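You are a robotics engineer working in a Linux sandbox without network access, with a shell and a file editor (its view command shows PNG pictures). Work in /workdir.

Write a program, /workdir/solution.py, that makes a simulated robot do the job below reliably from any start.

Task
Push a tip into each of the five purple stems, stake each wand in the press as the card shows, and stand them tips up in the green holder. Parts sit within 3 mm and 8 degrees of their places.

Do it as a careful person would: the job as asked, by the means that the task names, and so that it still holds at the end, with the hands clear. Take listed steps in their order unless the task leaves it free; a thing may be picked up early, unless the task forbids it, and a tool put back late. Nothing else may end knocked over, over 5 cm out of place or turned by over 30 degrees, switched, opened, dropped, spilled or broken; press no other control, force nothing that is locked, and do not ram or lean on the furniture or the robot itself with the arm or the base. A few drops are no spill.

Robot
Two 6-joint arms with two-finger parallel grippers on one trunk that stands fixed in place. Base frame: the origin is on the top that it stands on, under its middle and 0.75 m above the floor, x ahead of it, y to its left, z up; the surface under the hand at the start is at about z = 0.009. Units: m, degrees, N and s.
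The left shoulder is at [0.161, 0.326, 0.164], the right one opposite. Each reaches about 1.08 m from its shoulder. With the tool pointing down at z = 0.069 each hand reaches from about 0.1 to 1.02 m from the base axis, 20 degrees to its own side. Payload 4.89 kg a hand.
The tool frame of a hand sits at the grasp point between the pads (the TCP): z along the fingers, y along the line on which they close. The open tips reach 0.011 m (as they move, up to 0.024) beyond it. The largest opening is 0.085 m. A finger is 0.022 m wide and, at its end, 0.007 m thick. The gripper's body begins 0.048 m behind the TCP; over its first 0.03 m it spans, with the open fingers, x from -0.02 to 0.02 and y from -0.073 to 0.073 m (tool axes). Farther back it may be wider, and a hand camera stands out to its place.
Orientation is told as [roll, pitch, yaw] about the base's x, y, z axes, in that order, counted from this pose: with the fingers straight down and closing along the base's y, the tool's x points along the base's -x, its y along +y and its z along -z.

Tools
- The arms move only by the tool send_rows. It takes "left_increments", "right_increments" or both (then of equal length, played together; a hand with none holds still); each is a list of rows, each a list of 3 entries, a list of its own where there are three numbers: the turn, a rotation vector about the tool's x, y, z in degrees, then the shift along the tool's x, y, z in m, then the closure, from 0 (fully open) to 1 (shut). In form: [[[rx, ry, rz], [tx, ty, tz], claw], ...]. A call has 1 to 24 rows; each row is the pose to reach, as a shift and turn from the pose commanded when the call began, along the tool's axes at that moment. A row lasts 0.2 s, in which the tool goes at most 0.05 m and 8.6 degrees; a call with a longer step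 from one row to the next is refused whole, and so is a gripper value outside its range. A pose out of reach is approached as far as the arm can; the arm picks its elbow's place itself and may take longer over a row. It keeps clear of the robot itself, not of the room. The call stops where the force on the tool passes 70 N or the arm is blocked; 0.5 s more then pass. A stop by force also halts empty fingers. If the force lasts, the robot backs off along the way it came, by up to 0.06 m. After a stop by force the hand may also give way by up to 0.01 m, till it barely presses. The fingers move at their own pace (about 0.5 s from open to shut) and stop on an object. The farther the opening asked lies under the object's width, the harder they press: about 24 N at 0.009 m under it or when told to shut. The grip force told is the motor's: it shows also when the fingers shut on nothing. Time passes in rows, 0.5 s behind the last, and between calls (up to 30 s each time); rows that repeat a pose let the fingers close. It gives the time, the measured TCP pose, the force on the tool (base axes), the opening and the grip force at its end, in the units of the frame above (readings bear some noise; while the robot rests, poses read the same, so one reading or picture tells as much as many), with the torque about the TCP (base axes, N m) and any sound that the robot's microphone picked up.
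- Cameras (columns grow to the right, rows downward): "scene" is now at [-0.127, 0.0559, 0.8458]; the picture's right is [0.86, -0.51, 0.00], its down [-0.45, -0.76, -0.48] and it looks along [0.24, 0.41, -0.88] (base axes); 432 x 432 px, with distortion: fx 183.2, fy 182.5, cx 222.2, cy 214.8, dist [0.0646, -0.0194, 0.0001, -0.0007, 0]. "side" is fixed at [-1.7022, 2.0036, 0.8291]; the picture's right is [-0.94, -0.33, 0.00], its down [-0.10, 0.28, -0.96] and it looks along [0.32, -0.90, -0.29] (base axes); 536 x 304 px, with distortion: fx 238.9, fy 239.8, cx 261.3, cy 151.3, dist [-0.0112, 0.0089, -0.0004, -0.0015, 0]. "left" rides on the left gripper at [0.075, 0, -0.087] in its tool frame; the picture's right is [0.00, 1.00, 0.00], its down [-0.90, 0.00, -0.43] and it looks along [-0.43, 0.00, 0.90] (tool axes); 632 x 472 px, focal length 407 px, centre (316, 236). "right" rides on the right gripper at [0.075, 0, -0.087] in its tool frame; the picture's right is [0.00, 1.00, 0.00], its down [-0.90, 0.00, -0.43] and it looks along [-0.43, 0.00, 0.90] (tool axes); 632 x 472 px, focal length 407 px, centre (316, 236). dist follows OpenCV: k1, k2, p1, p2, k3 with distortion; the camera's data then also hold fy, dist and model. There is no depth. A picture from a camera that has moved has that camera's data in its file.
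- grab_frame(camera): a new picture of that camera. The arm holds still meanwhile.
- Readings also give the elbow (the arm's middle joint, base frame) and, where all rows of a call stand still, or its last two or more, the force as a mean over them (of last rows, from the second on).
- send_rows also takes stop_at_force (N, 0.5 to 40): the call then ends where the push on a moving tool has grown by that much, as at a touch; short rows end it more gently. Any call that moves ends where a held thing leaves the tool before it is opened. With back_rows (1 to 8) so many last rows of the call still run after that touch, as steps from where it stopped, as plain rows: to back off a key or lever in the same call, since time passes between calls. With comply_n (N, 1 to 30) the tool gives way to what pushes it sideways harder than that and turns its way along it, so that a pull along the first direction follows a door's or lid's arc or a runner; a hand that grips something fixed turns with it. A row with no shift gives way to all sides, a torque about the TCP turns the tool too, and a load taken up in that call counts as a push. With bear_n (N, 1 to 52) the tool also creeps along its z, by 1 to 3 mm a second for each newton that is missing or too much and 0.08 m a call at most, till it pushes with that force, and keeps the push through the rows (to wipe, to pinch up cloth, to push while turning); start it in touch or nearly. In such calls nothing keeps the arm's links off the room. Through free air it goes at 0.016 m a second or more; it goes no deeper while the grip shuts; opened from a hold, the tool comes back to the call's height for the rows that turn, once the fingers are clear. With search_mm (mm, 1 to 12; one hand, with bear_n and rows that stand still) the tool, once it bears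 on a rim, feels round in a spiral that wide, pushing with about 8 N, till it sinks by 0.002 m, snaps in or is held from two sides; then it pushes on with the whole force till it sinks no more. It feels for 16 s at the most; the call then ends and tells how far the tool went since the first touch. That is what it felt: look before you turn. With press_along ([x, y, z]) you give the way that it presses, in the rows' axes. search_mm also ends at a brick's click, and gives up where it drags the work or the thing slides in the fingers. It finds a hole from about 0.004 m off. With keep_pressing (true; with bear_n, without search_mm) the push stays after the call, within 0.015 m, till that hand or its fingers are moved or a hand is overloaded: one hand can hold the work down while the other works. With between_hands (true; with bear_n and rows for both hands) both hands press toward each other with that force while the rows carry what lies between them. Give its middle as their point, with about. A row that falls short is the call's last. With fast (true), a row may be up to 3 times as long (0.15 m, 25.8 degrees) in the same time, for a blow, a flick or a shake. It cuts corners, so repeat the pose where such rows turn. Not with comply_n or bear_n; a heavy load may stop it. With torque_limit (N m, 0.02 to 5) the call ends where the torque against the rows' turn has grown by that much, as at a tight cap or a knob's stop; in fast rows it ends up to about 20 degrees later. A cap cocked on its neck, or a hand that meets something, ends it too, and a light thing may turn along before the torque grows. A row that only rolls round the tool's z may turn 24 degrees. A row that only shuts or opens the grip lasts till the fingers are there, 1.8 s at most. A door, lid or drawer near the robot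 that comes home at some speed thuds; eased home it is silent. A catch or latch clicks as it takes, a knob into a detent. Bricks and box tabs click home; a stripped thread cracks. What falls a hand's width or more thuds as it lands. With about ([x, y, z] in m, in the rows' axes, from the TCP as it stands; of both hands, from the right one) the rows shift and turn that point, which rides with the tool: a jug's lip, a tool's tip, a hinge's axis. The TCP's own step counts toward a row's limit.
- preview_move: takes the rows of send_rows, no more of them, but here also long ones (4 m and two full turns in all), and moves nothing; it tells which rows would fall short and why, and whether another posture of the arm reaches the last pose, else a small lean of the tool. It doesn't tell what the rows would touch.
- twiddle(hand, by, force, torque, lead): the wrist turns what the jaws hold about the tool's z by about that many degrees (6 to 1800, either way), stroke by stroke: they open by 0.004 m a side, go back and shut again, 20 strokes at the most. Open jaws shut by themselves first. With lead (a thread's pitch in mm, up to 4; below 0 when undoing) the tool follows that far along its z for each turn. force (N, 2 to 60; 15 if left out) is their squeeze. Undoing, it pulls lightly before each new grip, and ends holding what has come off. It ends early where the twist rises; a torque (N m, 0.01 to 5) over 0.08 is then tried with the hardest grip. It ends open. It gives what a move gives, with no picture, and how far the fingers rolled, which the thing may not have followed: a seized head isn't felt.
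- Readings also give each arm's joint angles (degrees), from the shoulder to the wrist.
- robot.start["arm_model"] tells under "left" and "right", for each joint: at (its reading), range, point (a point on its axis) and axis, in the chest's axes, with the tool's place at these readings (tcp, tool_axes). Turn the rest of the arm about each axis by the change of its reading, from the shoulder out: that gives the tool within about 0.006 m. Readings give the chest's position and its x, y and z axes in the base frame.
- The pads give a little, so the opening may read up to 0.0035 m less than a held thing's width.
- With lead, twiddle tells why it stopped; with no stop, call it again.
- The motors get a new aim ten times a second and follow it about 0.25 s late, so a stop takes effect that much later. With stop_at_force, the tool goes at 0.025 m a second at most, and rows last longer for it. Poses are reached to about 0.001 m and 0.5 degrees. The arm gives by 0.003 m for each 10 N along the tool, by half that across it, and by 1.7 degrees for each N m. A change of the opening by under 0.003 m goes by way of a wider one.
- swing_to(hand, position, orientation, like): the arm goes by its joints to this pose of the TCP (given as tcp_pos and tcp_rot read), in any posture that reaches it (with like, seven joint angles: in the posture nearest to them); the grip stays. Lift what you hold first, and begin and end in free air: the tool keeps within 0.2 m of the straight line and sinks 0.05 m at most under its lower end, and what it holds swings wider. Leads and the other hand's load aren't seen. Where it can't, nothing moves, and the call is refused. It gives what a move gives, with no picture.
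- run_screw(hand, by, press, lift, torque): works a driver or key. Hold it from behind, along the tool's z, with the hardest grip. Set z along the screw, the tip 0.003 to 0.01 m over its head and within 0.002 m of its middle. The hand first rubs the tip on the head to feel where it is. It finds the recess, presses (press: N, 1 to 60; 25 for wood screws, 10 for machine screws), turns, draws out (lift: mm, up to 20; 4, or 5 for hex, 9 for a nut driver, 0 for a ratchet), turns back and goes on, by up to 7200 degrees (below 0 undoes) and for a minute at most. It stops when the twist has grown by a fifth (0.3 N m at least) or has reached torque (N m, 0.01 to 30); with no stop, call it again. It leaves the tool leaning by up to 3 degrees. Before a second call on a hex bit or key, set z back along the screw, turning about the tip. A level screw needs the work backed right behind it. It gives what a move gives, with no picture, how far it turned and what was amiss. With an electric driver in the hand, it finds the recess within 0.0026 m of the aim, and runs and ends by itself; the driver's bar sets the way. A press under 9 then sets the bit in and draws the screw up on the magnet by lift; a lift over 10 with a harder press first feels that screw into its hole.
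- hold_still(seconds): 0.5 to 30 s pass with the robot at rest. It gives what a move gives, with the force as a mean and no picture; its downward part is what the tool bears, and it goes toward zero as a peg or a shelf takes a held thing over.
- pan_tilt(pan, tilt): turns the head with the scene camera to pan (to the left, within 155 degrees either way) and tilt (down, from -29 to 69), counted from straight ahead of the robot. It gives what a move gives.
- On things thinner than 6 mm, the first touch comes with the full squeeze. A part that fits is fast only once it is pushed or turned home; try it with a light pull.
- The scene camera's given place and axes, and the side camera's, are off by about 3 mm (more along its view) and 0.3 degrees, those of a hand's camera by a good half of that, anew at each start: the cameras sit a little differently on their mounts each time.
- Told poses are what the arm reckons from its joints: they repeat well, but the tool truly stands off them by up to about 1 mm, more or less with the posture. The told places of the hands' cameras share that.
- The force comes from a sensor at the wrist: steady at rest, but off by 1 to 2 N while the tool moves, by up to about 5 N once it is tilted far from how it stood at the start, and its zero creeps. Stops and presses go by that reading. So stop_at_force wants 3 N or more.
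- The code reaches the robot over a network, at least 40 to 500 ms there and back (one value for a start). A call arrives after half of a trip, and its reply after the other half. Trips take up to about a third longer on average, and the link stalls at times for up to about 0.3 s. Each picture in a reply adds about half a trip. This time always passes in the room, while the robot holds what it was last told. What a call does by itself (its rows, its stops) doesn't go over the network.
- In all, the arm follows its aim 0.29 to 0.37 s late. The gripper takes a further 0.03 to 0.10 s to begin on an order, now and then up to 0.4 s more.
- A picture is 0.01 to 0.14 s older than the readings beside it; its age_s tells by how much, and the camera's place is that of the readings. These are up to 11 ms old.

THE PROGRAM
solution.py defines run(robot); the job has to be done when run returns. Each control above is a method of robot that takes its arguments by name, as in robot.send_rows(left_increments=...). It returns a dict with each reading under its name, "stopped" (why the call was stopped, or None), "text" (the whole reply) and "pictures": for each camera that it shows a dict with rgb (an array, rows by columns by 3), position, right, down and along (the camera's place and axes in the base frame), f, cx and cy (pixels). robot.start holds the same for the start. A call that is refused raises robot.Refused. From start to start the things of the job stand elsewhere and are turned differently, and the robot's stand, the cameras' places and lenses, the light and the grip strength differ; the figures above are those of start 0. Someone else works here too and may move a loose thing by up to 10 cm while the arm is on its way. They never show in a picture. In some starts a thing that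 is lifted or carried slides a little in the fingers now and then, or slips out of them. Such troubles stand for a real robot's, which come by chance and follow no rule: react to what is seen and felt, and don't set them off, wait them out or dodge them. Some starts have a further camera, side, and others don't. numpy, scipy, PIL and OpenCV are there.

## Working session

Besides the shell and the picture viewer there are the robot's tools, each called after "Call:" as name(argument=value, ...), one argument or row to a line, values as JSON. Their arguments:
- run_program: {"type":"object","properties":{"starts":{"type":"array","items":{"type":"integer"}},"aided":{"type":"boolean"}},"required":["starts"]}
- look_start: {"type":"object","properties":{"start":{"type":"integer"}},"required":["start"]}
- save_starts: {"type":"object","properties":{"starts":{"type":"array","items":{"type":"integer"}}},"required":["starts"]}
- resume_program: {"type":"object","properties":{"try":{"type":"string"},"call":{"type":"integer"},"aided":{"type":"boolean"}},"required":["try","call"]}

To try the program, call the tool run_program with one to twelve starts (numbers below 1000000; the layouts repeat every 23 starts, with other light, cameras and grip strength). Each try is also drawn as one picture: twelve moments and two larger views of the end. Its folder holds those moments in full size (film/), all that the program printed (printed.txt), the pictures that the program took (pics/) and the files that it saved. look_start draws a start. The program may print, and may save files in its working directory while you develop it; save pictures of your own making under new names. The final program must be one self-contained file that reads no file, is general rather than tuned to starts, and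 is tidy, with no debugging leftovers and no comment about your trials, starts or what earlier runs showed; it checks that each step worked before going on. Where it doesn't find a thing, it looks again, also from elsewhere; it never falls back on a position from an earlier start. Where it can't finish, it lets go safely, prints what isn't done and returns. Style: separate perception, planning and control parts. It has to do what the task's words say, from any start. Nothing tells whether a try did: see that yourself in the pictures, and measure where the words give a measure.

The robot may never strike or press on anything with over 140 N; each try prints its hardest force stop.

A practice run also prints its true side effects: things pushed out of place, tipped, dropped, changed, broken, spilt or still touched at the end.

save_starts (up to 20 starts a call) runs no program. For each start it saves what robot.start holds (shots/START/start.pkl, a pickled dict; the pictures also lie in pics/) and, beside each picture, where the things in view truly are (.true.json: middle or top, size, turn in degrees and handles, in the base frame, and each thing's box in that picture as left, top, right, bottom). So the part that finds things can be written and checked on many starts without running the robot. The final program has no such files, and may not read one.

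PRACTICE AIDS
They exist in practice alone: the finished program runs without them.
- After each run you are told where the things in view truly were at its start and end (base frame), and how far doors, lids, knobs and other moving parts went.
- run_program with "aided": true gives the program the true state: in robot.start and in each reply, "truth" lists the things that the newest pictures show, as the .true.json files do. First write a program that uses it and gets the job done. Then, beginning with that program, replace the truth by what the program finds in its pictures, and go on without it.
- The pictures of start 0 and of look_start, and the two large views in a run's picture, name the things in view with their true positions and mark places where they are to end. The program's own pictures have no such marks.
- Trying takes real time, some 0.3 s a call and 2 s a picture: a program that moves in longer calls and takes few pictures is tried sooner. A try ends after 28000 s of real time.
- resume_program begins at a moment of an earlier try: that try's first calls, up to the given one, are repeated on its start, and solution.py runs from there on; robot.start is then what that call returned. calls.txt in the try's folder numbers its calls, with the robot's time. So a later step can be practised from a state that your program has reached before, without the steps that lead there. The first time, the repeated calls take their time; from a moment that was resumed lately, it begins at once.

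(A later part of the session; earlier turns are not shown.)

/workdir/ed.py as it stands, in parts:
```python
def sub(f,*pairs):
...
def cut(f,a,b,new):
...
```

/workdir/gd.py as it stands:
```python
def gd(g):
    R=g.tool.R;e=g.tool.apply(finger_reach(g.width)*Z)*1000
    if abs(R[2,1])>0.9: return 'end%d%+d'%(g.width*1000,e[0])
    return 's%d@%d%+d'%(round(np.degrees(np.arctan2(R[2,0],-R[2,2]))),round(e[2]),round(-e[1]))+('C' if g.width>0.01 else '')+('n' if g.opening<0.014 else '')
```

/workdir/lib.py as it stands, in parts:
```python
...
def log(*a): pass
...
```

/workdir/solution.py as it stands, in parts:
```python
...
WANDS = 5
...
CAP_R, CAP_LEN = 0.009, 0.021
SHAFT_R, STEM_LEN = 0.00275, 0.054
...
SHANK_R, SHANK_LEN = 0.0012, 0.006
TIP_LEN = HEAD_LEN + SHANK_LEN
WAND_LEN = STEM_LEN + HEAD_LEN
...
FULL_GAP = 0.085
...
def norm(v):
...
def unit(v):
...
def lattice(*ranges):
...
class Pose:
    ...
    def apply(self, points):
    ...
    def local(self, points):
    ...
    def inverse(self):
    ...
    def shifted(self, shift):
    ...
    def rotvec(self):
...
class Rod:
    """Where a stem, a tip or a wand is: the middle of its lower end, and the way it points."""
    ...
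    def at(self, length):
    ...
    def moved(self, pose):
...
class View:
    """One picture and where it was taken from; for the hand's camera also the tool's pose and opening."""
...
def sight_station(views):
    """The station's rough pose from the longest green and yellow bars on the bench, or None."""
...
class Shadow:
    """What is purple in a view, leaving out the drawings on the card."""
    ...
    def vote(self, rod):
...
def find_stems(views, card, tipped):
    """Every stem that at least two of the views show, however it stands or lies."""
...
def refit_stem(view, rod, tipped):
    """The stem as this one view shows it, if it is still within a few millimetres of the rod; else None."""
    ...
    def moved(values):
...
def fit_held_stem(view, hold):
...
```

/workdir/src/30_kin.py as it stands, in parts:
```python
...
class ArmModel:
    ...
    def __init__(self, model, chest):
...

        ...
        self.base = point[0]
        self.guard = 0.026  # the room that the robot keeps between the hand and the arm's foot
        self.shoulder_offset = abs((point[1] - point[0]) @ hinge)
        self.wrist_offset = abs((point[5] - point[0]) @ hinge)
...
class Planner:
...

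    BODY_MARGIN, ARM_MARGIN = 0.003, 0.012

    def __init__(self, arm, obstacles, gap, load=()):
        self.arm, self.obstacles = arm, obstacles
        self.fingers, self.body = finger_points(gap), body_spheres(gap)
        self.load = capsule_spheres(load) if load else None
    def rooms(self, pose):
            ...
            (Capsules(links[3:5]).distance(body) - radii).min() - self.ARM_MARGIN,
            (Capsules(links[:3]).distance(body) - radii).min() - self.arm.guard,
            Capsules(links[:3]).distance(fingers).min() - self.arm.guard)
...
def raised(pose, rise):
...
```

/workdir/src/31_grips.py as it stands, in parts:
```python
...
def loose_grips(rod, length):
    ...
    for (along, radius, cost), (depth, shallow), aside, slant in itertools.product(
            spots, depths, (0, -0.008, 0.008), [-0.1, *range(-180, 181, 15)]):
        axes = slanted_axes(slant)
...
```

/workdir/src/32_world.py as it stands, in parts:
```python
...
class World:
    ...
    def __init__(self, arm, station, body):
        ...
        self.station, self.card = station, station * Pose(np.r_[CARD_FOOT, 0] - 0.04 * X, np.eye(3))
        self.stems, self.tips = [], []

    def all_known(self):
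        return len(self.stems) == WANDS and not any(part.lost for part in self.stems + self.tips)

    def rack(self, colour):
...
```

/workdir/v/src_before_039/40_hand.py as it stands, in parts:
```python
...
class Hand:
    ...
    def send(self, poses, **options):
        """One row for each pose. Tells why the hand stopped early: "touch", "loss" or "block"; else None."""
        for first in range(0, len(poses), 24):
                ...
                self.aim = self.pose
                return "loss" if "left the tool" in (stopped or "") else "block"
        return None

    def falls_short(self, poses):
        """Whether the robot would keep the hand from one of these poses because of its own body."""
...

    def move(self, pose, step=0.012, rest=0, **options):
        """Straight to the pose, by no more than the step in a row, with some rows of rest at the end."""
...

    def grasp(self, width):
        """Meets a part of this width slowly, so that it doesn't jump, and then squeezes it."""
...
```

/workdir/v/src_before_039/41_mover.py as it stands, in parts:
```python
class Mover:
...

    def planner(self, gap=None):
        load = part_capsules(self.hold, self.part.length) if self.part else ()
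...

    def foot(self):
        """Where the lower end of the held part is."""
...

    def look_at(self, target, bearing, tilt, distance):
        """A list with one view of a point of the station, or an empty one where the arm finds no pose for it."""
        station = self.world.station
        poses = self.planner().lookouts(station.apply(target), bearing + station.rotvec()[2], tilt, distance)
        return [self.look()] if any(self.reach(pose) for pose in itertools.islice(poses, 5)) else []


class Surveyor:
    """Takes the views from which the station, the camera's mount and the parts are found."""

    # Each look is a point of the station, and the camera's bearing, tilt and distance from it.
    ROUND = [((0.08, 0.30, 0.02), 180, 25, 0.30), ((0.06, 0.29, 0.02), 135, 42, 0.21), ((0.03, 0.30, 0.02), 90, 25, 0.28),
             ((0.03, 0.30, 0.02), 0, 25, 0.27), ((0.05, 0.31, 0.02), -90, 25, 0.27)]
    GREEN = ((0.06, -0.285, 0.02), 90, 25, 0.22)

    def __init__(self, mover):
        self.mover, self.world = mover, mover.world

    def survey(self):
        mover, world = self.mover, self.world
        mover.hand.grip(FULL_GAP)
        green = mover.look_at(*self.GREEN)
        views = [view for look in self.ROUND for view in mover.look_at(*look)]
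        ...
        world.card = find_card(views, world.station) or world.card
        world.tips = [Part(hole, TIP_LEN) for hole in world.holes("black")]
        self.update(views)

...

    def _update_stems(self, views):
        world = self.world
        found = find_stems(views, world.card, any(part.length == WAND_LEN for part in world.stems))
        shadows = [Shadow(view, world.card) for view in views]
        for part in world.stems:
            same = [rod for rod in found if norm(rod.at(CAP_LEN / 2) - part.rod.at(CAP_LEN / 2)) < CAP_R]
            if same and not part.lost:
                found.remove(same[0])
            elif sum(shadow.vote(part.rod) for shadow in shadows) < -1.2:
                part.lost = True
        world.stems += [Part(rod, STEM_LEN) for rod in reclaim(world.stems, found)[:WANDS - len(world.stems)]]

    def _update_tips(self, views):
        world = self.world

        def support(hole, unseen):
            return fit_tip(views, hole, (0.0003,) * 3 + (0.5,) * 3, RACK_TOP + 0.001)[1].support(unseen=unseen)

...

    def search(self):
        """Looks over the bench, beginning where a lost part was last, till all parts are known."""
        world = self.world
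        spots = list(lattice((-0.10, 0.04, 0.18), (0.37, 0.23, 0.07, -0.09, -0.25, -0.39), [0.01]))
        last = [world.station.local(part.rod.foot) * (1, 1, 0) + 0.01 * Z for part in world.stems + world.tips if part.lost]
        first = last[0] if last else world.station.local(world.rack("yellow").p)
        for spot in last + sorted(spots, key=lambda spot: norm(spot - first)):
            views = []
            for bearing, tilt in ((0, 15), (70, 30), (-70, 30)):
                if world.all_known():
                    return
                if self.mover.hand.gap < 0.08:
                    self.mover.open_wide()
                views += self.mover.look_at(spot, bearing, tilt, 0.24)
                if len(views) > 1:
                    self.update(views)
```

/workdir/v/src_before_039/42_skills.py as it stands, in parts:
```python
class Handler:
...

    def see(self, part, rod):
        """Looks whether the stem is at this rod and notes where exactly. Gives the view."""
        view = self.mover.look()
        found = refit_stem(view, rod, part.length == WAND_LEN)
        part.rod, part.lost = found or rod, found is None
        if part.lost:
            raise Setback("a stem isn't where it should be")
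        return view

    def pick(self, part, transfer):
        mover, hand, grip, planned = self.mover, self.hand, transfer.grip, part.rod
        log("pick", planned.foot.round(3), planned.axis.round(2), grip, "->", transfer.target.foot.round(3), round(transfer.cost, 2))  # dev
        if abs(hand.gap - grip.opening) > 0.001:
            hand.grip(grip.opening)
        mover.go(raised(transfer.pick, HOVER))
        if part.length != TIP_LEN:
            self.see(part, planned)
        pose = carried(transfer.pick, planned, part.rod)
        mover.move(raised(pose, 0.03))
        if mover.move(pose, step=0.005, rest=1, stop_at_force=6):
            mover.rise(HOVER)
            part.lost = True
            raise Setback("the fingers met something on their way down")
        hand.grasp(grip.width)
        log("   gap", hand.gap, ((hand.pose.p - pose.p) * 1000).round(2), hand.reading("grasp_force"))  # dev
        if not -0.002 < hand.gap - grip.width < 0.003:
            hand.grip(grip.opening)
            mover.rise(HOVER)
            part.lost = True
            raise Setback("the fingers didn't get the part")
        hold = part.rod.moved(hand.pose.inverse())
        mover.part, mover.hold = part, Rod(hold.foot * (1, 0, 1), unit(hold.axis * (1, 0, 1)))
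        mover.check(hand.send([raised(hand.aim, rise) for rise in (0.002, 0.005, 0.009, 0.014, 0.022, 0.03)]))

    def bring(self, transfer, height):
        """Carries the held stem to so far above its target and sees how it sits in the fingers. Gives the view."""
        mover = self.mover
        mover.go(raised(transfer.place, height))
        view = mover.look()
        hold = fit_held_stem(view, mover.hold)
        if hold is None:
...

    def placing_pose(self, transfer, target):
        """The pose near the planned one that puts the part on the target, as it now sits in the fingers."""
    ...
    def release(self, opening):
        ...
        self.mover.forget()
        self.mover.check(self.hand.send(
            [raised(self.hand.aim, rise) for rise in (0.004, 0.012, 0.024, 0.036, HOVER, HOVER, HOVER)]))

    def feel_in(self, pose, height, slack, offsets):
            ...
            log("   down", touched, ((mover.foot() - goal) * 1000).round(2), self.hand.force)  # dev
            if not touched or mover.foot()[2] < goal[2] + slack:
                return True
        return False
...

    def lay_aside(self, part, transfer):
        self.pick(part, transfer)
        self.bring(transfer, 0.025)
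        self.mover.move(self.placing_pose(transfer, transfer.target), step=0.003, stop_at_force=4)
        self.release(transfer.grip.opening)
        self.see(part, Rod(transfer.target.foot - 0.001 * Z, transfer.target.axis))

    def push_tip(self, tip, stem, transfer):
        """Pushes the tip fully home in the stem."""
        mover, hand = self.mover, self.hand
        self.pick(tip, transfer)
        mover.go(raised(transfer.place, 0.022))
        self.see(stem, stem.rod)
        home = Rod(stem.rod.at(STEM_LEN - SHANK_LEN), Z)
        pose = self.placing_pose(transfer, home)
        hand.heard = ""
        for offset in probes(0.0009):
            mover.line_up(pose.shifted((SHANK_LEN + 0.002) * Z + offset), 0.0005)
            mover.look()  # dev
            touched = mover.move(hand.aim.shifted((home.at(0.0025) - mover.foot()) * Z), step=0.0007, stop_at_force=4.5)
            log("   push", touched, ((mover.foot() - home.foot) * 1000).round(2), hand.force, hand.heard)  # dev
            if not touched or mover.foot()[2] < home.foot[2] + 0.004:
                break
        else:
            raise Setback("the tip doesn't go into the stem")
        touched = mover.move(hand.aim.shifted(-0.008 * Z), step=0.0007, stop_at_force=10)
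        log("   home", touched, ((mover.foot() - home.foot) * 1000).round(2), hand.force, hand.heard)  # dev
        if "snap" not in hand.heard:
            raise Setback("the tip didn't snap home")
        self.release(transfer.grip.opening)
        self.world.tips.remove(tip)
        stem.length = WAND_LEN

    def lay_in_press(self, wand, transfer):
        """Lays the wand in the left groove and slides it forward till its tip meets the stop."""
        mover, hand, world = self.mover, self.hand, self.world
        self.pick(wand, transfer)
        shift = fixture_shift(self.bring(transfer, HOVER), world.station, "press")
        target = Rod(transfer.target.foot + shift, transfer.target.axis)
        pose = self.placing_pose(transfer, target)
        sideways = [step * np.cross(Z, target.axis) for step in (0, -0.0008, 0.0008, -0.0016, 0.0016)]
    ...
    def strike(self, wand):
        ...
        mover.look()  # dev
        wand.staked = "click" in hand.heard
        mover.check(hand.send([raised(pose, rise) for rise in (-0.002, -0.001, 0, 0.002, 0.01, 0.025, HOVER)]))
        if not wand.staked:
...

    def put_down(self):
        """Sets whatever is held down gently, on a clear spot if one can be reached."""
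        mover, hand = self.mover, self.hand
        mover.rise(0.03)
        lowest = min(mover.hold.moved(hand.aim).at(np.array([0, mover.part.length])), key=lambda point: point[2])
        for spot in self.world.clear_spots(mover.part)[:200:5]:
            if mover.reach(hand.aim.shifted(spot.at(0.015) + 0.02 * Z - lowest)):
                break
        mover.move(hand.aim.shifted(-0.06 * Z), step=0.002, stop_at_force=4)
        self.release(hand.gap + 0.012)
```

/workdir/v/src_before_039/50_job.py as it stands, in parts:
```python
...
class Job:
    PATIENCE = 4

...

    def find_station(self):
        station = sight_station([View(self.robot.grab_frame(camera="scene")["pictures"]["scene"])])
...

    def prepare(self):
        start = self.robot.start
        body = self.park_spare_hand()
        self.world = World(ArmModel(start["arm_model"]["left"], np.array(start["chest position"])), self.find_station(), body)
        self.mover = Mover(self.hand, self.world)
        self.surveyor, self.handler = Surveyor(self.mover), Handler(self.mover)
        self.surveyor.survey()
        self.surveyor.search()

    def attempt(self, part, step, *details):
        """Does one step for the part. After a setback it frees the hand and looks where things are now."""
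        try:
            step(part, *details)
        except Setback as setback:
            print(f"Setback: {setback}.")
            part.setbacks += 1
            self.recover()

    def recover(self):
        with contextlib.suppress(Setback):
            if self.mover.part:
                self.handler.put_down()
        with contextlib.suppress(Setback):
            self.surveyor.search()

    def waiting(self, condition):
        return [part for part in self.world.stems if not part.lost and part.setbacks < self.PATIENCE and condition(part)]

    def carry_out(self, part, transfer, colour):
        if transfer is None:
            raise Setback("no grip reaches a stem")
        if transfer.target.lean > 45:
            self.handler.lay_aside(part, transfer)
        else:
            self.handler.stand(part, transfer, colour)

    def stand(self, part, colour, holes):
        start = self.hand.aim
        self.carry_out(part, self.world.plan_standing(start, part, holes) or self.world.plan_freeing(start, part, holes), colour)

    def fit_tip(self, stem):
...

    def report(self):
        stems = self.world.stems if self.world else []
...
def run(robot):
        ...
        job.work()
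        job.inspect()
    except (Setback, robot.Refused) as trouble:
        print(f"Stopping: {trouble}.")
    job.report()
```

```bash
cd /workdir && python3 - <<'E'
from ed import *
sub('31_grips.py','[-0.1, *range(-180, 181, 15)]','[-0.1, *range(-180, 181, 5)]')
sub('30_kin.py','''        self.guard = 0.026  # the room that the robot keeps between the hand and the arm's foot
''','','''    BODY_MARGIN, ARM_MARGIN = 0.003, 0.012

    def __init__(self, arm, obstacles, gap, load=()):
        self.arm, self.obstacles = arm, obstacles
''','''    BODY_MARGIN, ARM_MARGIN, SHOULDER_MARGIN = 0.003, 0.012, 0.026

    def __init__(self, arm, obstacles, gap, load=(), caution=0.0):
        self.arm, self.obstacles, self.guard = arm, obstacles, self.SHOULDER_MARGIN + caution
''','self.arm.guard','self.guard')
sub('40_hand.py','''Tells why the hand stopped early: "touch", "loss" or "block"; else None."""''','''Tells why the hand stopped early: "touch", "loss", "block" or "limit"; else None."""''',
'''                return "loss" if "left the tool" in (stopped or "") else "block"
''','''                return "limit" if not stopped else "loss" if "left the tool" in stopped else "block"
''')
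cut('40_hand.py','    def falls_short','    def move(','''    def follow(self, legs, step=0.035):
        """Through free air along the legs, easing into and out of each, and to rest."""
        return self.send([pose for leg in legs for pose in spaced(leg, step, 8.0, eased=True)] + [legs[-1][-1]] * 2)

''')
cut('40_hand.py','    def grasp(',None,'''    def squeeze(self):
        self.grip(0, 0)

    def pinch(self, width, opening):
        """Holds a thin part lightly, so that it doesn't jump. The fingers come from the opening, and were shut before."""
        self.grip(width - 0.0007, width - 0.0007)
        if self.reading("grasp_force") < 2:
            self.grip(opening)
            self.grip(width - 0.001, width - 0.001)


''')
cut('41_mover.py','    def planner(self','    def foot(','''    def planner(self, gap=None, caution=0.0):
        load = part_capsules(self.hold, self.part.length) if self.part else ()
        return Planner(self.world.arm, self.world.obstacles(self.part), self.hand.gap if gap is None else gap, load, caution)

    def check(self, stop=None):
        """Passes a touch on, and raises a setback if the part has left the fingers or the arm was blocked."""
        if self.part and (stop == "loss" or self.hand.gap < 0.0015):
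            self.forget()
            raise Setback("the part slipped out of the fingers")
        if stop in ("block", "limit"):
            raise Setback("the arm was blocked")
        return stop == "touch"

    def forget(self):
        self.part.rod, self.part.lost = self.hold.moved(self.hand.pose), True
        self.part = self.hold = None

    def reach(self, goal):
        """Goes to the pose if there is a free way to it; a wider one, if the robot finds it too near to itself."""
        for caution in (0, 0.006, 0.012):
            legs = self.planner(caution=caution).way(self.hand.aim, goal)
            stop = legs and self.hand.follow(legs, 0.022 if self.part else 0.035)
            if stop != "limit":
                self.check(stop)
                return bool(legs)
        return False

    def go(self, goal):
        if not self.reach(goal):
            raise Setback("there is no free way")

    def move(self, pose, **options):
        return self.check(self.hand.move(pose, **options))

    def rise(self, height, **options):
        return self.move(raised(self.hand.aim, height), **options)

    def lift(self, *rises):
        self.check(self.hand.send([raised(self.hand.aim, rise) for rise in rises]))

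''')
cut('41_mover.py','    def look_at(','class Surveyor','''    def look_at(self, target, bearing, tilt, distance):
        """A list with one view of a point of the station, or an empty one where the arm finds no pose for it."""
        station = self.world.station
        poses = self.planner(FULL_GAP).lookouts(station.apply(target), bearing + station.rotvec()[2], tilt, distance)
        if not any(self.reach(pose) for pose in itertools.islice(poses, 5)):
            return []
        if self.hand.closure > 0:
            self.hand.grip(FULL_GAP)
        return [self.look()]

    def glances(self):
        """Views from where the hand is, and then from a little way off."""
        start = self.hand.aim
        yield self.look()
        for shift in ((0, 0.03, -0.01), (0, -0.03, -0.01), (0, 0, -0.04), (-0.04, 0, -0.03)):
            pose = start.shifted(start.R @ shift)
            if self.planner().clearance(pose) > 0.005 and self.reach(pose):
                yield self.look()


''')
sub('41_mover.py','''        mover.hand.grip(FULL_GAP)
        green''','''        green''','''        world.tips = [Part(hole, TIP_LEN) for hole in world.holes("black")]
''','''        world.stems, world.tips = [], [Part(hole, TIP_LEN) for hole in world.holes("black")]
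''')
cut('41_mover.py','    def _update_stems','    def _update_tips','''    def _update_stems(self, views):
        """A known stem that doesn't show counts as moved only if one too many shows elsewhere."""
        world = self.world
        found = find_stems(views, world.card, any(part.length == WAND_LEN for part in world.stems))
        known = [part for part in world.stems if not part.lost]
        new = [rod for rod in found if all(norm(rod.at(CAP_LEN / 2) - part.rod.at(CAP_LEN / 2)) > CAP_R for part in known)]
        for part in self.absent(views, known)[:max(len(known) + len(new) - WANDS, 0)]:
            part.lost = True
        world.stems += [Part(rod, STEM_LEN) for rod in reclaim(world.stems, new)[:WANDS - len(world.stems)]]

    def absent(self, views, parts):
        """Those of the stems at whose places the views show no purple, the clearest case first."""
        shadows = [Shadow(view, self.world.card) for view in views]
        votes = {part: sum(shadow.vote(part.rod) for shadow in shadows) for part in parts}
        return sorted((part for part in parts if votes[part] < -1.2), key=votes.get)

''')
cut('41_mover.py','    def search(',None,'''    def search(self):
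        """Looks over the bench, beginning where a lost part was last, till all parts are known.
        Each search looks from other sides than the one before."""
        world, swing = self.world, next(self.swings)
        spots = list(lattice((-0.10, 0.04, 0.18), (0.37, 0.23, 0.07, -0.09, -0.25, -0.39), [0.01])) + list(
            lattice([0.30], (-0.05, -0.25), [0.01]))
        last = [world.station.local(part.rod.foot) * (1, 1, 0) + 0.01 * Z for part in world.stems + world.tips if part.lost]
        first = last[0] if last else world.station.local(world.rack("yellow").p)
        for spot in last + sorted(spots, key=lambda spot: norm(spot - first)):
            if not world.all_known():
                self.update([view for bearing, tilt in ((0, 15), (70, 30), (-70, 30))
                             for view in self.mover.look_at(spot, bearing + swing, tilt, 0.24)])

    def inspect(self):
        """Looks whether the finished wands still stand in the green holder, and so takes the hand away from them."""
        views = [view for bearing in (60, 120) for view in self.mover.look_at(self.GREEN[0], bearing, 35, 0.28)]
        for part in self.absent(views, [part for part in self.world.stems if self.world.stands_in(part, "green")]):
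            part.lost = True


''')
sub('41_mover.py','''        self.mover, self.world = mover, mover.world

    def survey''','''        self.mover, self.world = mover, mover.world
        self.swings = itertools.cycle((0, 40, -40, 110, -110))

    def survey''')

cut('42_skills.py','    def see(','    def placing_pose','''    def see(self, part, rod):
        """Looks whether the stem is at this rod and notes where exactly. Gives the view."""
        for view in self.mover.glances():
            found = refit_stem(view, rod, part.length == WAND_LEN)
            part.rod, part.lost = found or rod, found is None
            if found:
                return view
        raise Setback("a stem isn't where it should be")

    def hover(self, part, transfer):
        """Brings the open fingers over the part and looks at it once more. Gives the pose in which to grip it."""
        mover, hand, opening, planned = self.mover, self.hand, transfer.grip.opening, part.rod
        if hand.gap > opening + 0.004:
            hand.grip(opening)
        above = raised(transfer.pick, HOVER)
        mover.go(above)
        if part.length == TIP_LEN:
            hand.grip(0, opening)
        else:
            if abs(hand.gap - opening) > 0.001:
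                hand.grip(opening)
            self.see(part, planned)
        if norm(hand.aim.p - above.p) > 0.001:
            mover.go(above)
        return carried(transfer.pick, planned, part.rod)

    def pick(self, part, transfer):
        mover, hand, grip = self.mover, self.hand, transfer.grip
        log("pick", self.world.station.local(part.rod.foot).round(3), part.rod.axis.round(2), gd(grip), "->", self.world.station.local(transfer.target.foot).round(3), round(transfer.cost, 2))  # dev
        part.failed_grips.append(transfer.pick)
        pose = self.hover(part, transfer)
        mover.move(raised(pose, 0.03))
        if mover.move(pose, step=0.005, rest=1, stop_at_force=5):
            log("   met", ((hand.pose.p - pose.p) * 1000).round(1), hand.force)  # dev
            if hand.pose.p[2] > pose.p[2] + 0.001:
                self.back_off(part, grip, "the fingers met something on their way down")
            mover.rise(0.0007, rest=1)
        if part.length == TIP_LEN and self.world.stands_in(part, "black"):
            hand.pinch(grip.width, grip.opening)
        else:
            hand.squeeze()
        log("   gap", hand.gap, ((hand.pose.p - pose.p) * 1000).round(2), hand.reading("grasp_force"))  # dev
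        if not -0.002 < hand.gap - grip.width < 0.003:
            self.back_off(part, grip, "the fingers didn't get the part")
        meant, got = (part.rod.moved(tool.inverse()) for tool in (pose, hand.pose))
        mover.part, mover.hold = part, Rod(np.where(Y, meant.foot, got.foot), unit(np.where(Y, meant.axis, got.axis)))
        planner = mover.planner()
        least = min(planner.load_room(hand.aim), 0) - 0.001
        mover.lift(*itertools.takewhile(lambda rise: planner.load_room(raised(hand.aim, rise)) > least,
                                        (0.002, 0.005, 0.009, 0.014, 0.022, 0.03)))
        part.failed_grips.pop()

    def back_off(self, part, grip, reason):
        if self.hand.gap < grip.opening - 0.003:
            self.hand.grip(grip.opening)
        self.mover.rise(HOVER)
        part.lost = True
        raise Setback(reason)

    def bring(self, transfer, height):
        """Carries the held stem to so far above its target and sees how it sits in the fingers. Gives the view."""
        mover = self.mover
        mover.go(raised(transfer.place, height))
        view = mover.look()
        mover.hold, slid = fit_held_stem(view, mover.hold, mover.part.length == WAND_LEN)
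        if slid or abs(self.hand.gap - transfer.grip.width) > 0.003:
            raise Setback("the part has slid in the fingers")
        return view

''')
sub('42_skills.py','''        self.mover.check(self.hand.send(
            [raised(self.hand.aim, rise) for rise in (0.004, 0.012, 0.024, 0.036, HOVER, HOVER, HOVER)]))
''','''        self.mover.lift(0.004, 0.012, 0.024, 0.036, HOVER, HOVER, HOVER)
''','''            if not touched or mover.foot()[2] < goal[2] + slack:
''','''            if not touched or mover.foot()[2] < goal[2] + slack or "snap" in self.hand.heard:
''','''        part.failed_grips.append(transfer.pick)
''','''        part.failed_grips.append(transfer.pick)
        hand.heard = ""
''')
cut('42_skills.py','    def lay_aside','    def lay_in_press','''    def lay_aside(self, part, transfer):
        """Lays the part on a clear spot; where it comes to rest is left to be seen."""
        self.pick(part, transfer)
        self.mover.go(raised(transfer.place, 0.022))
        self.mover.move(transfer.place, step=0.003, stop_at_force=4)
        self.release(transfer.grip.opening)

    def push_tip(self, tip, stem, transfer):
        """Pushes the tip fully home in the stem. It comes straight down from high up, as it may have slid in the fingers."""
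        mover, hand = self.mover, self.hand
        self.pick(tip, transfer)
        mover.go(raised(transfer.place, 0.026))
        self.see(stem, stem.rod)
        pose = self.placing_pose(transfer, Rod(stem.rod.at(STEM_LEN - SHANK_LEN), Z))
        mover.line_up(pose.shifted((SHANK_LEN + 0.014) * Z), 0.0005)
        entered = hand.aim.shifted(-(SHANK_LEN + 0.011) * Z)
        mover.move(hand.aim.shifted(-0.012 * Z), step=0.002, stop_at_force=4)
        mover.look()  # dev
        if "snap" not in hand.heard and not self.feel_in(pose.shifted(0.0025 * Z), 0.0055, 0.0015, probes(0.0009)):
            raise Setback("the tip doesn't go into the stem")
        touched = mover.move(hand.aim.shifted(-0.0075 * Z), step=0.0007, stop_at_force=10)
        log("   home", touched, ((hand.pose.p - pose.p) * 1000).round(2), hand.force, hand.heard)  # dev
        if "snap" not in hand.heard:
            self.push_harder(entered, transfer.grip)
        self.release(transfer.grip.opening)
        if "snap" not in hand.heard:
            raise Setback("the tip didn't snap home")
        self.world.tips.remove(tip)
        stem.length = WAND_LEN

    def push_harder(self, pose, grip):
        """Takes the tip that sticks in the stem anew, with the full squeeze, and pushes it on."""
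        self.hand.grip(grip.opening)
        self.mover.move(pose, step=0.003, rest=1)
        self.hand.squeeze()
        self.mover.check()
        touched = self.mover.move(pose.shifted(-0.010 * Z), step=0.0007, stop_at_force=15)
        log("   harder", touched, ((self.hand.pose.p - pose.p) * 1000).round(2), self.hand.force, self.hand.heard)  # dev

''')
sub('42_skills.py','''        target = Rod(transfer.target.foot + shift, transfer.target.axis)
''','''        self.bring(transfer, 0.018)
        target = Rod(transfer.target.foot + shift, transfer.target.axis)
''','''        wand.staked = "click" in hand.heard
''','''        wand.staked = "click" in hand.heard or hand.pose.p[2] < pose.p[2] - 0.003
''')
cut('42_skills.py','    def put_down',None,'''    def put_down(self):
        """Sets whatever is held down gently, on a clear spot if one can be reached."""
        mover, hand = self.mover, self.hand
        poses = self.world.setting_down(mover.planner(hand.gap + 0.010), hand.aim, mover.part, mover.hold)
        if not any(mover.reach(pose) for pose in itertools.islice(poses, 6)):
            print("No clear spot is within reach; the part is set down where it is.")
        depth = mover.hold.moved(hand.aim).at(np.array([0, mover.part.length]))[:, 2].min() + 0.005
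        hand.shift(-depth * Z, step=0.002, stop_at_force=4)
        self.release(min(hand.gap + 0.010, FULL_GAP))


''')
cut('50_job.py','    def prepare(','    def report(','''    def prepare(self):
        start = self.robot.start
        arm, body = ArmModel(start["arm_model"]["left"], np.array(start["chest position"])), self.park_spare_hand()
        for station in self.sightings():
            self.world = World(arm, station, body)
            self.mover = Mover(self.hand, self.world)
            self.surveyor, self.handler = Surveyor(self.mover), Handler(self.mover)
            with contextlib.suppress(Setback):
                return self.surveyor.survey()
        raise Setback("the press and its racks aren't to be seen")

    def attempt(self, part, step, *details):
        """Does one step for the part. Then, also after a setback, the hand is empty and all parts are looked for."""
        try:
            step(part, *details)
        except (Setback, self.robot.Refused) as setback:
            print(f"Setback: {setback}.")
            part.setbacks += 1
        self.let_go()
        self.find_parts()

    def let_go(self):
        with contextlib.suppress(Setback):
            if self.mover and self.mover.part:
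                self.handler.put_down()

    def find_parts(self):
        """Searches, twice if need be, for the parts whose places aren't known; then goes on without them."""
        for _ in range(2):
            with contextlib.suppress(Setback):
                self.surveyor.search()
        self.world.give_up_lost()

    def waiting(self, condition):
        return [part for part in self.world.stems if part.setbacks < self.PATIENCE and condition(part)]

    def carry_out(self, part, transfer, colour):
        if transfer is None:
            part.lost = True
            raise Setback("no grip reaches a stem")
        if transfer.frees:
            self.handler.lay_aside(part, transfer)
        else:
            self.handler.stand(part, transfer, colour)

    def stand(self, part, colour, holes):
        world, start, goal = self.world, self.hand.aim, self.world.standing(holes)
        self.carry_out(part, world.plan(start, part, goal) or world.plan_freeing(start, part, goal), colour)

    def fit_tip(self, stem):
        world, goal = self.world, self.world.tipping(stem)
        tips = sorted(world.tips, key=lambda tip: (len(tip.failed_grips), world.stands_in(tip, "black"),
                                                   norm(tip.rod.foot - stem.rod.foot)))
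        for plan, tip in itertools.product((world.plan, world.plan_freeing), tips):
            transfer = plan(self.hand.aim, tip, goal)
            if transfer:
                return self.handler.lay_aside(tip, transfer) if transfer.frees else self.handler.push_tip(tip, stem, transfer)
        for tip in tips:
            tip.lost = True
        raise Setback("no tip is within reach")

    def advance_wand(self, wand):
        """Takes a wand one step on: into the press and through its stroke, or into the green holder."""
        world, handler = self.world, self.handler
        if wand.staked:
            return self.stand(wand, "green", world.free_holes("green", wand))
        if any(world.in_press(part.rod) for part in world.stems if part is not wand):
            raise Setback("another wand lies in the press")
        transfer = world.plan(self.hand.aim, wand, world.laying())
        if transfer is None:
            return self.stand(wand, "yellow", world.free_holes("yellow")[::-1])
        handler.lay_in_press(wand, transfer)
        if not handler.at_stop(wand):
            raise Setback("the wand doesn't lie at the stop")
        return handler.strike(wand)

    def step(self):
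        """Does the next step of the job. Tells whether there was one."""
        world = self.world
        loose = self.waiting(lambda part: part.length == STEM_LEN and not world.stands_in(part, "yellow"))
        bare = self.waiting(lambda part: part.length == STEM_LEN and world.tips)
        wands = self.waiting(lambda part: part.length == WAND_LEN and not (part.staked and world.stands_in(part, "green")))
        if loose:
            part, transfer = world.plan_racking(self.hand.aim, loose)
            self.attempt(part, self.carry_out, transfer, "yellow")
        elif bare:
            self.attempt(min(bare, key=lambda part: norm(part.rod.foot - world.arm.base)), self.fit_tip)
        elif wands:
            self.attempt(max(wands, key=lambda part: (world.in_press(part.rod), not world.stands_in(part, "yellow"),
                                                      norm(part.rod.foot - world.arm.base))), self.advance_wand)
        return bool(loose or bare or wands)

    def work(self):
        self.find_parts()
        for _ in range(self.MOST_STEPS):
            if not self.step():
                self.surveyor.inspect()
                if self.world.all_known():
                    return
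                self.find_parts()

''')
cut('50_job.py','    def find_station','    def prepare','''    def sightings(self):
        """Rough poses of the station: from where the head looks now, and then with the head turned."""
        for pan in (None, 45, 0, 80, -40):
            if pan is not None:
                self.robot.pan_tilt(pan=pan, tilt=58)
            station = sight_station([View(self.robot.grab_frame(camera=name)["pictures"][name])
                                     for name in (("scene",) if pan is None else ("scene", "left"))])
            if station:
                yield station

''')
sub('50_job.py','PATIENCE = 4','PATIENCE, MOST_STEPS = 7, 80','''        job.inspect()
    except (Setback, robot.Refused) as trouble:
        print(f"Stopping: {trouble}.")
    job.report()''','''    except (Setback, robot.Refused) as trouble:
        print(f"Stopping: {trouble}.")
        job.let_go()
    job.report()''')
sub('32_world.py','''        self.stems, self.tips = [], []

    def all_known(self):
        return len(self.stems) == WANDS and not any(part.lost for part in self.stems + self.tips)
''','''        self.stems, self.tips, self.stem_count = [], [], WANDS

    def all_known(self):
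        return len(self.stems) == self.stem_count and not any(part.lost for part in self.stems + self.tips)

    def give_up_lost(self):
        self.stems, self.tips = ([part for part in parts if not part.lost] for parts in (self.stems, self.tips))
        self.stem_count = len(self.stems)
''')
sub('41_mover.py','len(known) + len(new) - WANDS','len(known) + len(new) - world.stem_count','[:WANDS - len(world.stems)]','[:world.stem_count - len(world.stems)]')
E
cat gd.py >> dev.py; echo "exec(open('/workdir/gd.py').read())" >> lib.py
cat > drop.py <<'E'
# dev: deliberate drops in mid-carry, to test the recovery
DROP=dict(stem=2,tip=2,wand=3);_P=dict(stem=0.4,tip=0.45,wand=0.35);_G=[None]
_reach=Mover.reach
def reach(self,goal):
    if _G[0] is None: _G[0]=np.random.default_rng(int(self.world.card.p[0]*1e7))
    g=_G[0];h=self.hand
    if self.part:
        k={TIP_LEN:'tip',STEM_LEN:'stem',WAND_LEN:'wand'}[self.part.length]
        if DROP[k]>0 and norm((goal.p-h.aim.p)[:2])>0.045 and g.random()<_P[k]:
            legs=self.planner().way(h.aim,goal)
            if legs:
                DROP[k]-=1;self.part.setbacks-=1
                P=[pose for leg in legs for pose in spaced(leg,0.022,8.0,eased=True)];n=g.integers(1,len(P))
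                self.check(h.send(P[:max(n-4,0)]));P=P[max(n-4,0):n+2]+[P[min(n+1,len(P)-1)]]*2;c=1-min(h.gap+0.004,0.085)/FULL_GAP
                rows=[[s.rotvec().tolist(),s.p.tolist(),h.closure if i<len(P)-4 else c] for i,s in enumerate(h.aim.inverse()*p for p in P)]
                h.reply=h.robot.send_rows(left_increments=rows);h.closure=c;h.aim=h.pose if h.reply['stopped'] else P[-1]
                log('DROP',k,self.world.station.local(self.foot()).round(3));self.check('loss')
    return _reach(self,goal)
Mover.reach=reach
E
python3 build.py dev.py drop.py && python3 -m pyflakes solution.py 2>&1 | head; python3 t_plan.py 0 25
```

```text
2122 lines
python3.13: No module named pyflakes
0 0.52 FREE s90@10+5C/c0.8/h-3 s-45@36-1/c0.7/h0 FREE s-90@10+5C/c0.6/h-3 s-45@36-1/c0.6/h1 s0@36+0/c0.1/h2 s0@36+0/c0.1/h3 s0@36+0/c0.0/h4 17s
5 0.47 FREE s90@10+5C/c0.6/h6 s-45@36-1/c0.7/h0 s0@36+0/c0.1/h1 s0@36+0/c0.1/h2 s0@36+0/c0.1/h3 s0@36+0/c0.1/h4 10s
7 0.52 FREE s-90@10+5C/c0.9/h-3 s-45@36-1/c0.6/h0 s0@36+0/c0.2/h1 s0@36+0/c0.1/h2 s0@36+0/c0.1/h3 s0@36+0/c0.1/h4 9s
15 0.52 FREE s90@10+5C/c0.8/h-2 s65@36+2/c1.3/h0 s0@36+0/c0.1/h1 s0@36+0/c0.1/h2 s0@36+0/c0.1/h3 s0@36+0/c0.1/h4 8s
20 0.52 s-55@36+0/c0.9/h0 s0@36+0/c0.1/h4 s0@36+0/c0.1/h1 s0@36+0/c0.0/h2 FREE s-90@34+2n/c1.2/h-3 s-45@36-1/c0.7/h3 8s
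21 0.07 FREE s-90@10+2C/c2.0/h-3 s45@36-1/c1.1/h0 FREE s90@10+2C/c1.2/h-3 s45@36-1/c1.0/h1 s-30@36+1/c1.0/h2 s0@36+0/c0.1/h3 s0@36+0/c0.1/h4 35s
23 0.07 FREE end21-5/c1.9/h-3 s65@36+2/c1.4/h0 s-45@36-1/c1.0/h1 s75@36+4/c2.4/h3 s0@36+0/c0.3/h2 NONE [-0.08   0.269  0.009][-0.32  0.95  0.  ] 27s
24 0.37 s-45@36-1/c0.7/h0 FREE s90@34+5n/c0.9/h-3 s-45@36-1/c0.8/h1 s15@36+1/c0.5/h2 s0@36+0/c0.1/h3 s0@36+0/c0.1/h4 13s
```

```bash
cd /workdir && ls && wc -l src/* && cat dev.py drop.py lg.sh
```

```text
a.py
build.py
dev.py
drop.py
e1.py
ed.py
exp_ctl.py
gd.py
geo.py
lg.sh
lib.py
lib0.py
mkres.py
modes.txt
mont.py
ov.py
p1.txt
p2.txt
pics
resume.py
runs
selfhits.pkl
shots
solution.py
src
start0
sv.py
t_plan.py
t_self.py
t_self2.py
v
views.pkl
w2.pkl
x.py
x_survey.py
   219 src/10_head.py
    94 src/20_view.py
   182 src/21_outline.py
   285 src/22_parts.py
   323 src/30_kin.py
   156 src/31_grips.py
   159 src/32_world.py
    90 src/40_hand.py
   186 src/41_mover.py
   207 src/42_skills.py
   154 src/50_job.py
  2055 total
import pickle,time,traceback
np.set_printoptions(suppress=True)
_LOG=open('log.txt','w');_TR=open('trace.txt','w');_N=[0];_R=[None]
def log(*a):
    print('%6.1f'%(_R[0].clock if _R[0] else 0),*a,file=_LOG,flush=True)
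class _Tap:
    def __init__(s,robot): s.r=robot;s.start=robot.start;s.Refused=robot.Refused;s.truth=None;s.clock=0;s.n=0
    def __getattr__(s,k):
        f=getattr(s.r,k)
        def call(**kw):
            r=f(**kw);s.n+=1;s.clock=r.get('clock',s.clock)
            if k=='grab_frame': s.truth=r.get('truth')
            elif 'left_tcp_pos' in r: print(s.n,s.clock,len(kw.get('left_increments',[])),(np.array(r['left_tcp_pos'])*1000).round(1),r['left_tcp_rot'],r['left_force'],r['left_finger_gap'],r['left_grasp_force'],(r['stopped'] or '')[:70],*[l for l in r['text'].splitlines() if l.startswith('heard')],file=_TR,flush=True)
            if 'heard' in r['text'] and 'thud' in r['text']: log('THUD')
            return r
        return call
def record(mover,picture,view):
    tap=_R[0];w=mover.world;R=lambda r:None if r is None else (r.foot,r.axis)
    d=dict(picture={k:v for k,v in picture.items() if k!='rgb'},png=cv2.imencode('.png',picture['rgb'])[1],tool=(view.tool.p,view.tool.R),gap=view.gap,mount=(mover.mount.p,mover.mount.R),truth=tap.truth,hold=R(mover.hold),
      length=mover.part and mover.part.length,station=(w.station.p,w.station.R),card=(w.card.p,w.card.R),body=w.body,
      stems=[(R(p.rod),p.length,p.staked,p.lost) for p in w.stems],tips=[(R(p.rod),p.length,False,p.lost) for p in w.tips])
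    pickle.dump(d,open('v%03d.pkl'%tap.n,'wb'))
    o=''
    if tap.truth:
        if mover.part:
            tip=mover.part.length==TIP_LEN;c=mover.hold.moved(view.tool).at(0.014 if tip else 0.027)
            ts=[t for t in tap.truth if t['name']==('doe foot tip' if tip else 'purple stem')]
            if ts:
                t=min(ts,key=lambda t:norm(t['centre']-c));e=(t['centre']-c)*1000
                if norm(e)<25: o+=' TRUE held off %s tilt %s/%.0f%s'%(e.round(1),t.get('tilt'),mover.hold.moved(view.tool).lean,' SLIDE' if norm(e)>2 else '')
        o+=''.join(' %s=%s'%(t['name'][:5],t['now']) for t in tap.truth if t.get('moves')=='slides' and t['now']>0.0005)
    log('  view',tap.n,o)
_run=run
def run(robot):
    import builtins
    _R[0]=_Tap(robot);p=builtins.print
    def pr(*a,**k):
        p(*a,**k)
        if 'file' not in k: log('PRINT',*a)
    globals()['print']=pr
    try: _run(_R[0])
    except Exception: log(traceback.format_exc());raise
def gd(g):
    R=g.tool.R;e=g.tool.apply(finger_reach(g.width)*Z)*1000
    if abs(R[2,1])>0.9: return 'end%d%+d'%(g.width*1000,e[0])
    return 's%d@%d%+d'%(round(np.degrees(np.arctan2(R[2,0],-R[2,2]))),round(e[2]),round(-e[1]))+('C' if g.width>0.01 else '')+('n' if g.opening<0.014 else '')
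# dev: deliberate drops in mid-carry, to test the recovery
DROP=dict(stem=2,tip=2,wand=3);_P=dict(stem=0.4,tip=0.45,wand=0.35);_G=[None]
_reach=Mover.reach
def reach(self,goal):
    if _G[0] is None: _G[0]=np.random.default_rng(int(self.world.card.p[0]*1e7))
    g=_G[0];h=self.hand
    if self.part:
        k={TIP_LEN:'tip',STEM_LEN:'stem',WAND_LEN:'wand'}[self.part.length]
        if DROP[k]>0 and norm((goal.p-h.aim.p)[:2])>0.045 and g.random()<_P[k]:
            legs=self.planner().way(h.aim,goal)
            if legs:
                DROP[k]-=1;self.part.setbacks-=1
                P=[pose for leg in legs for pose in spaced(leg,0.022,8.0,eased=True)];n=g.integers(1,len(P))
                self.check(h.send(P[:max(n-4,0)]));P=P[max(n-4,0):n+2]+[P[min(n+1,len(P)-1)]]*2;c=1-min(h.gap+0.004,0.085)/FULL_GAP
                rows=[[s.rotvec().tolist(),s.p.tolist(),h.closure if i<len(P)-4 else c] for i,s in enumerate(h.aim.inverse()*p for p in P)]
                h.reply=h.robot.send_rows(left_increments=rows);h.closure=c;h.aim=h.pose if h.reply['stopped'] else P[-1]
                log('DROP',k,self.world.station.local(self.foot()).round(3));self.check('loss')
    return _reach(self,goal)
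Mover.reach=reach
sed -e 's/np.float64//g' -e 's/Grip(slant=\([-0-9]*\).*rolls=([^)]*))/s\1/' -e 's/  */ /g' $1/log.txt | grep -v 'view [0-9]* $' | cut -c1-130
```

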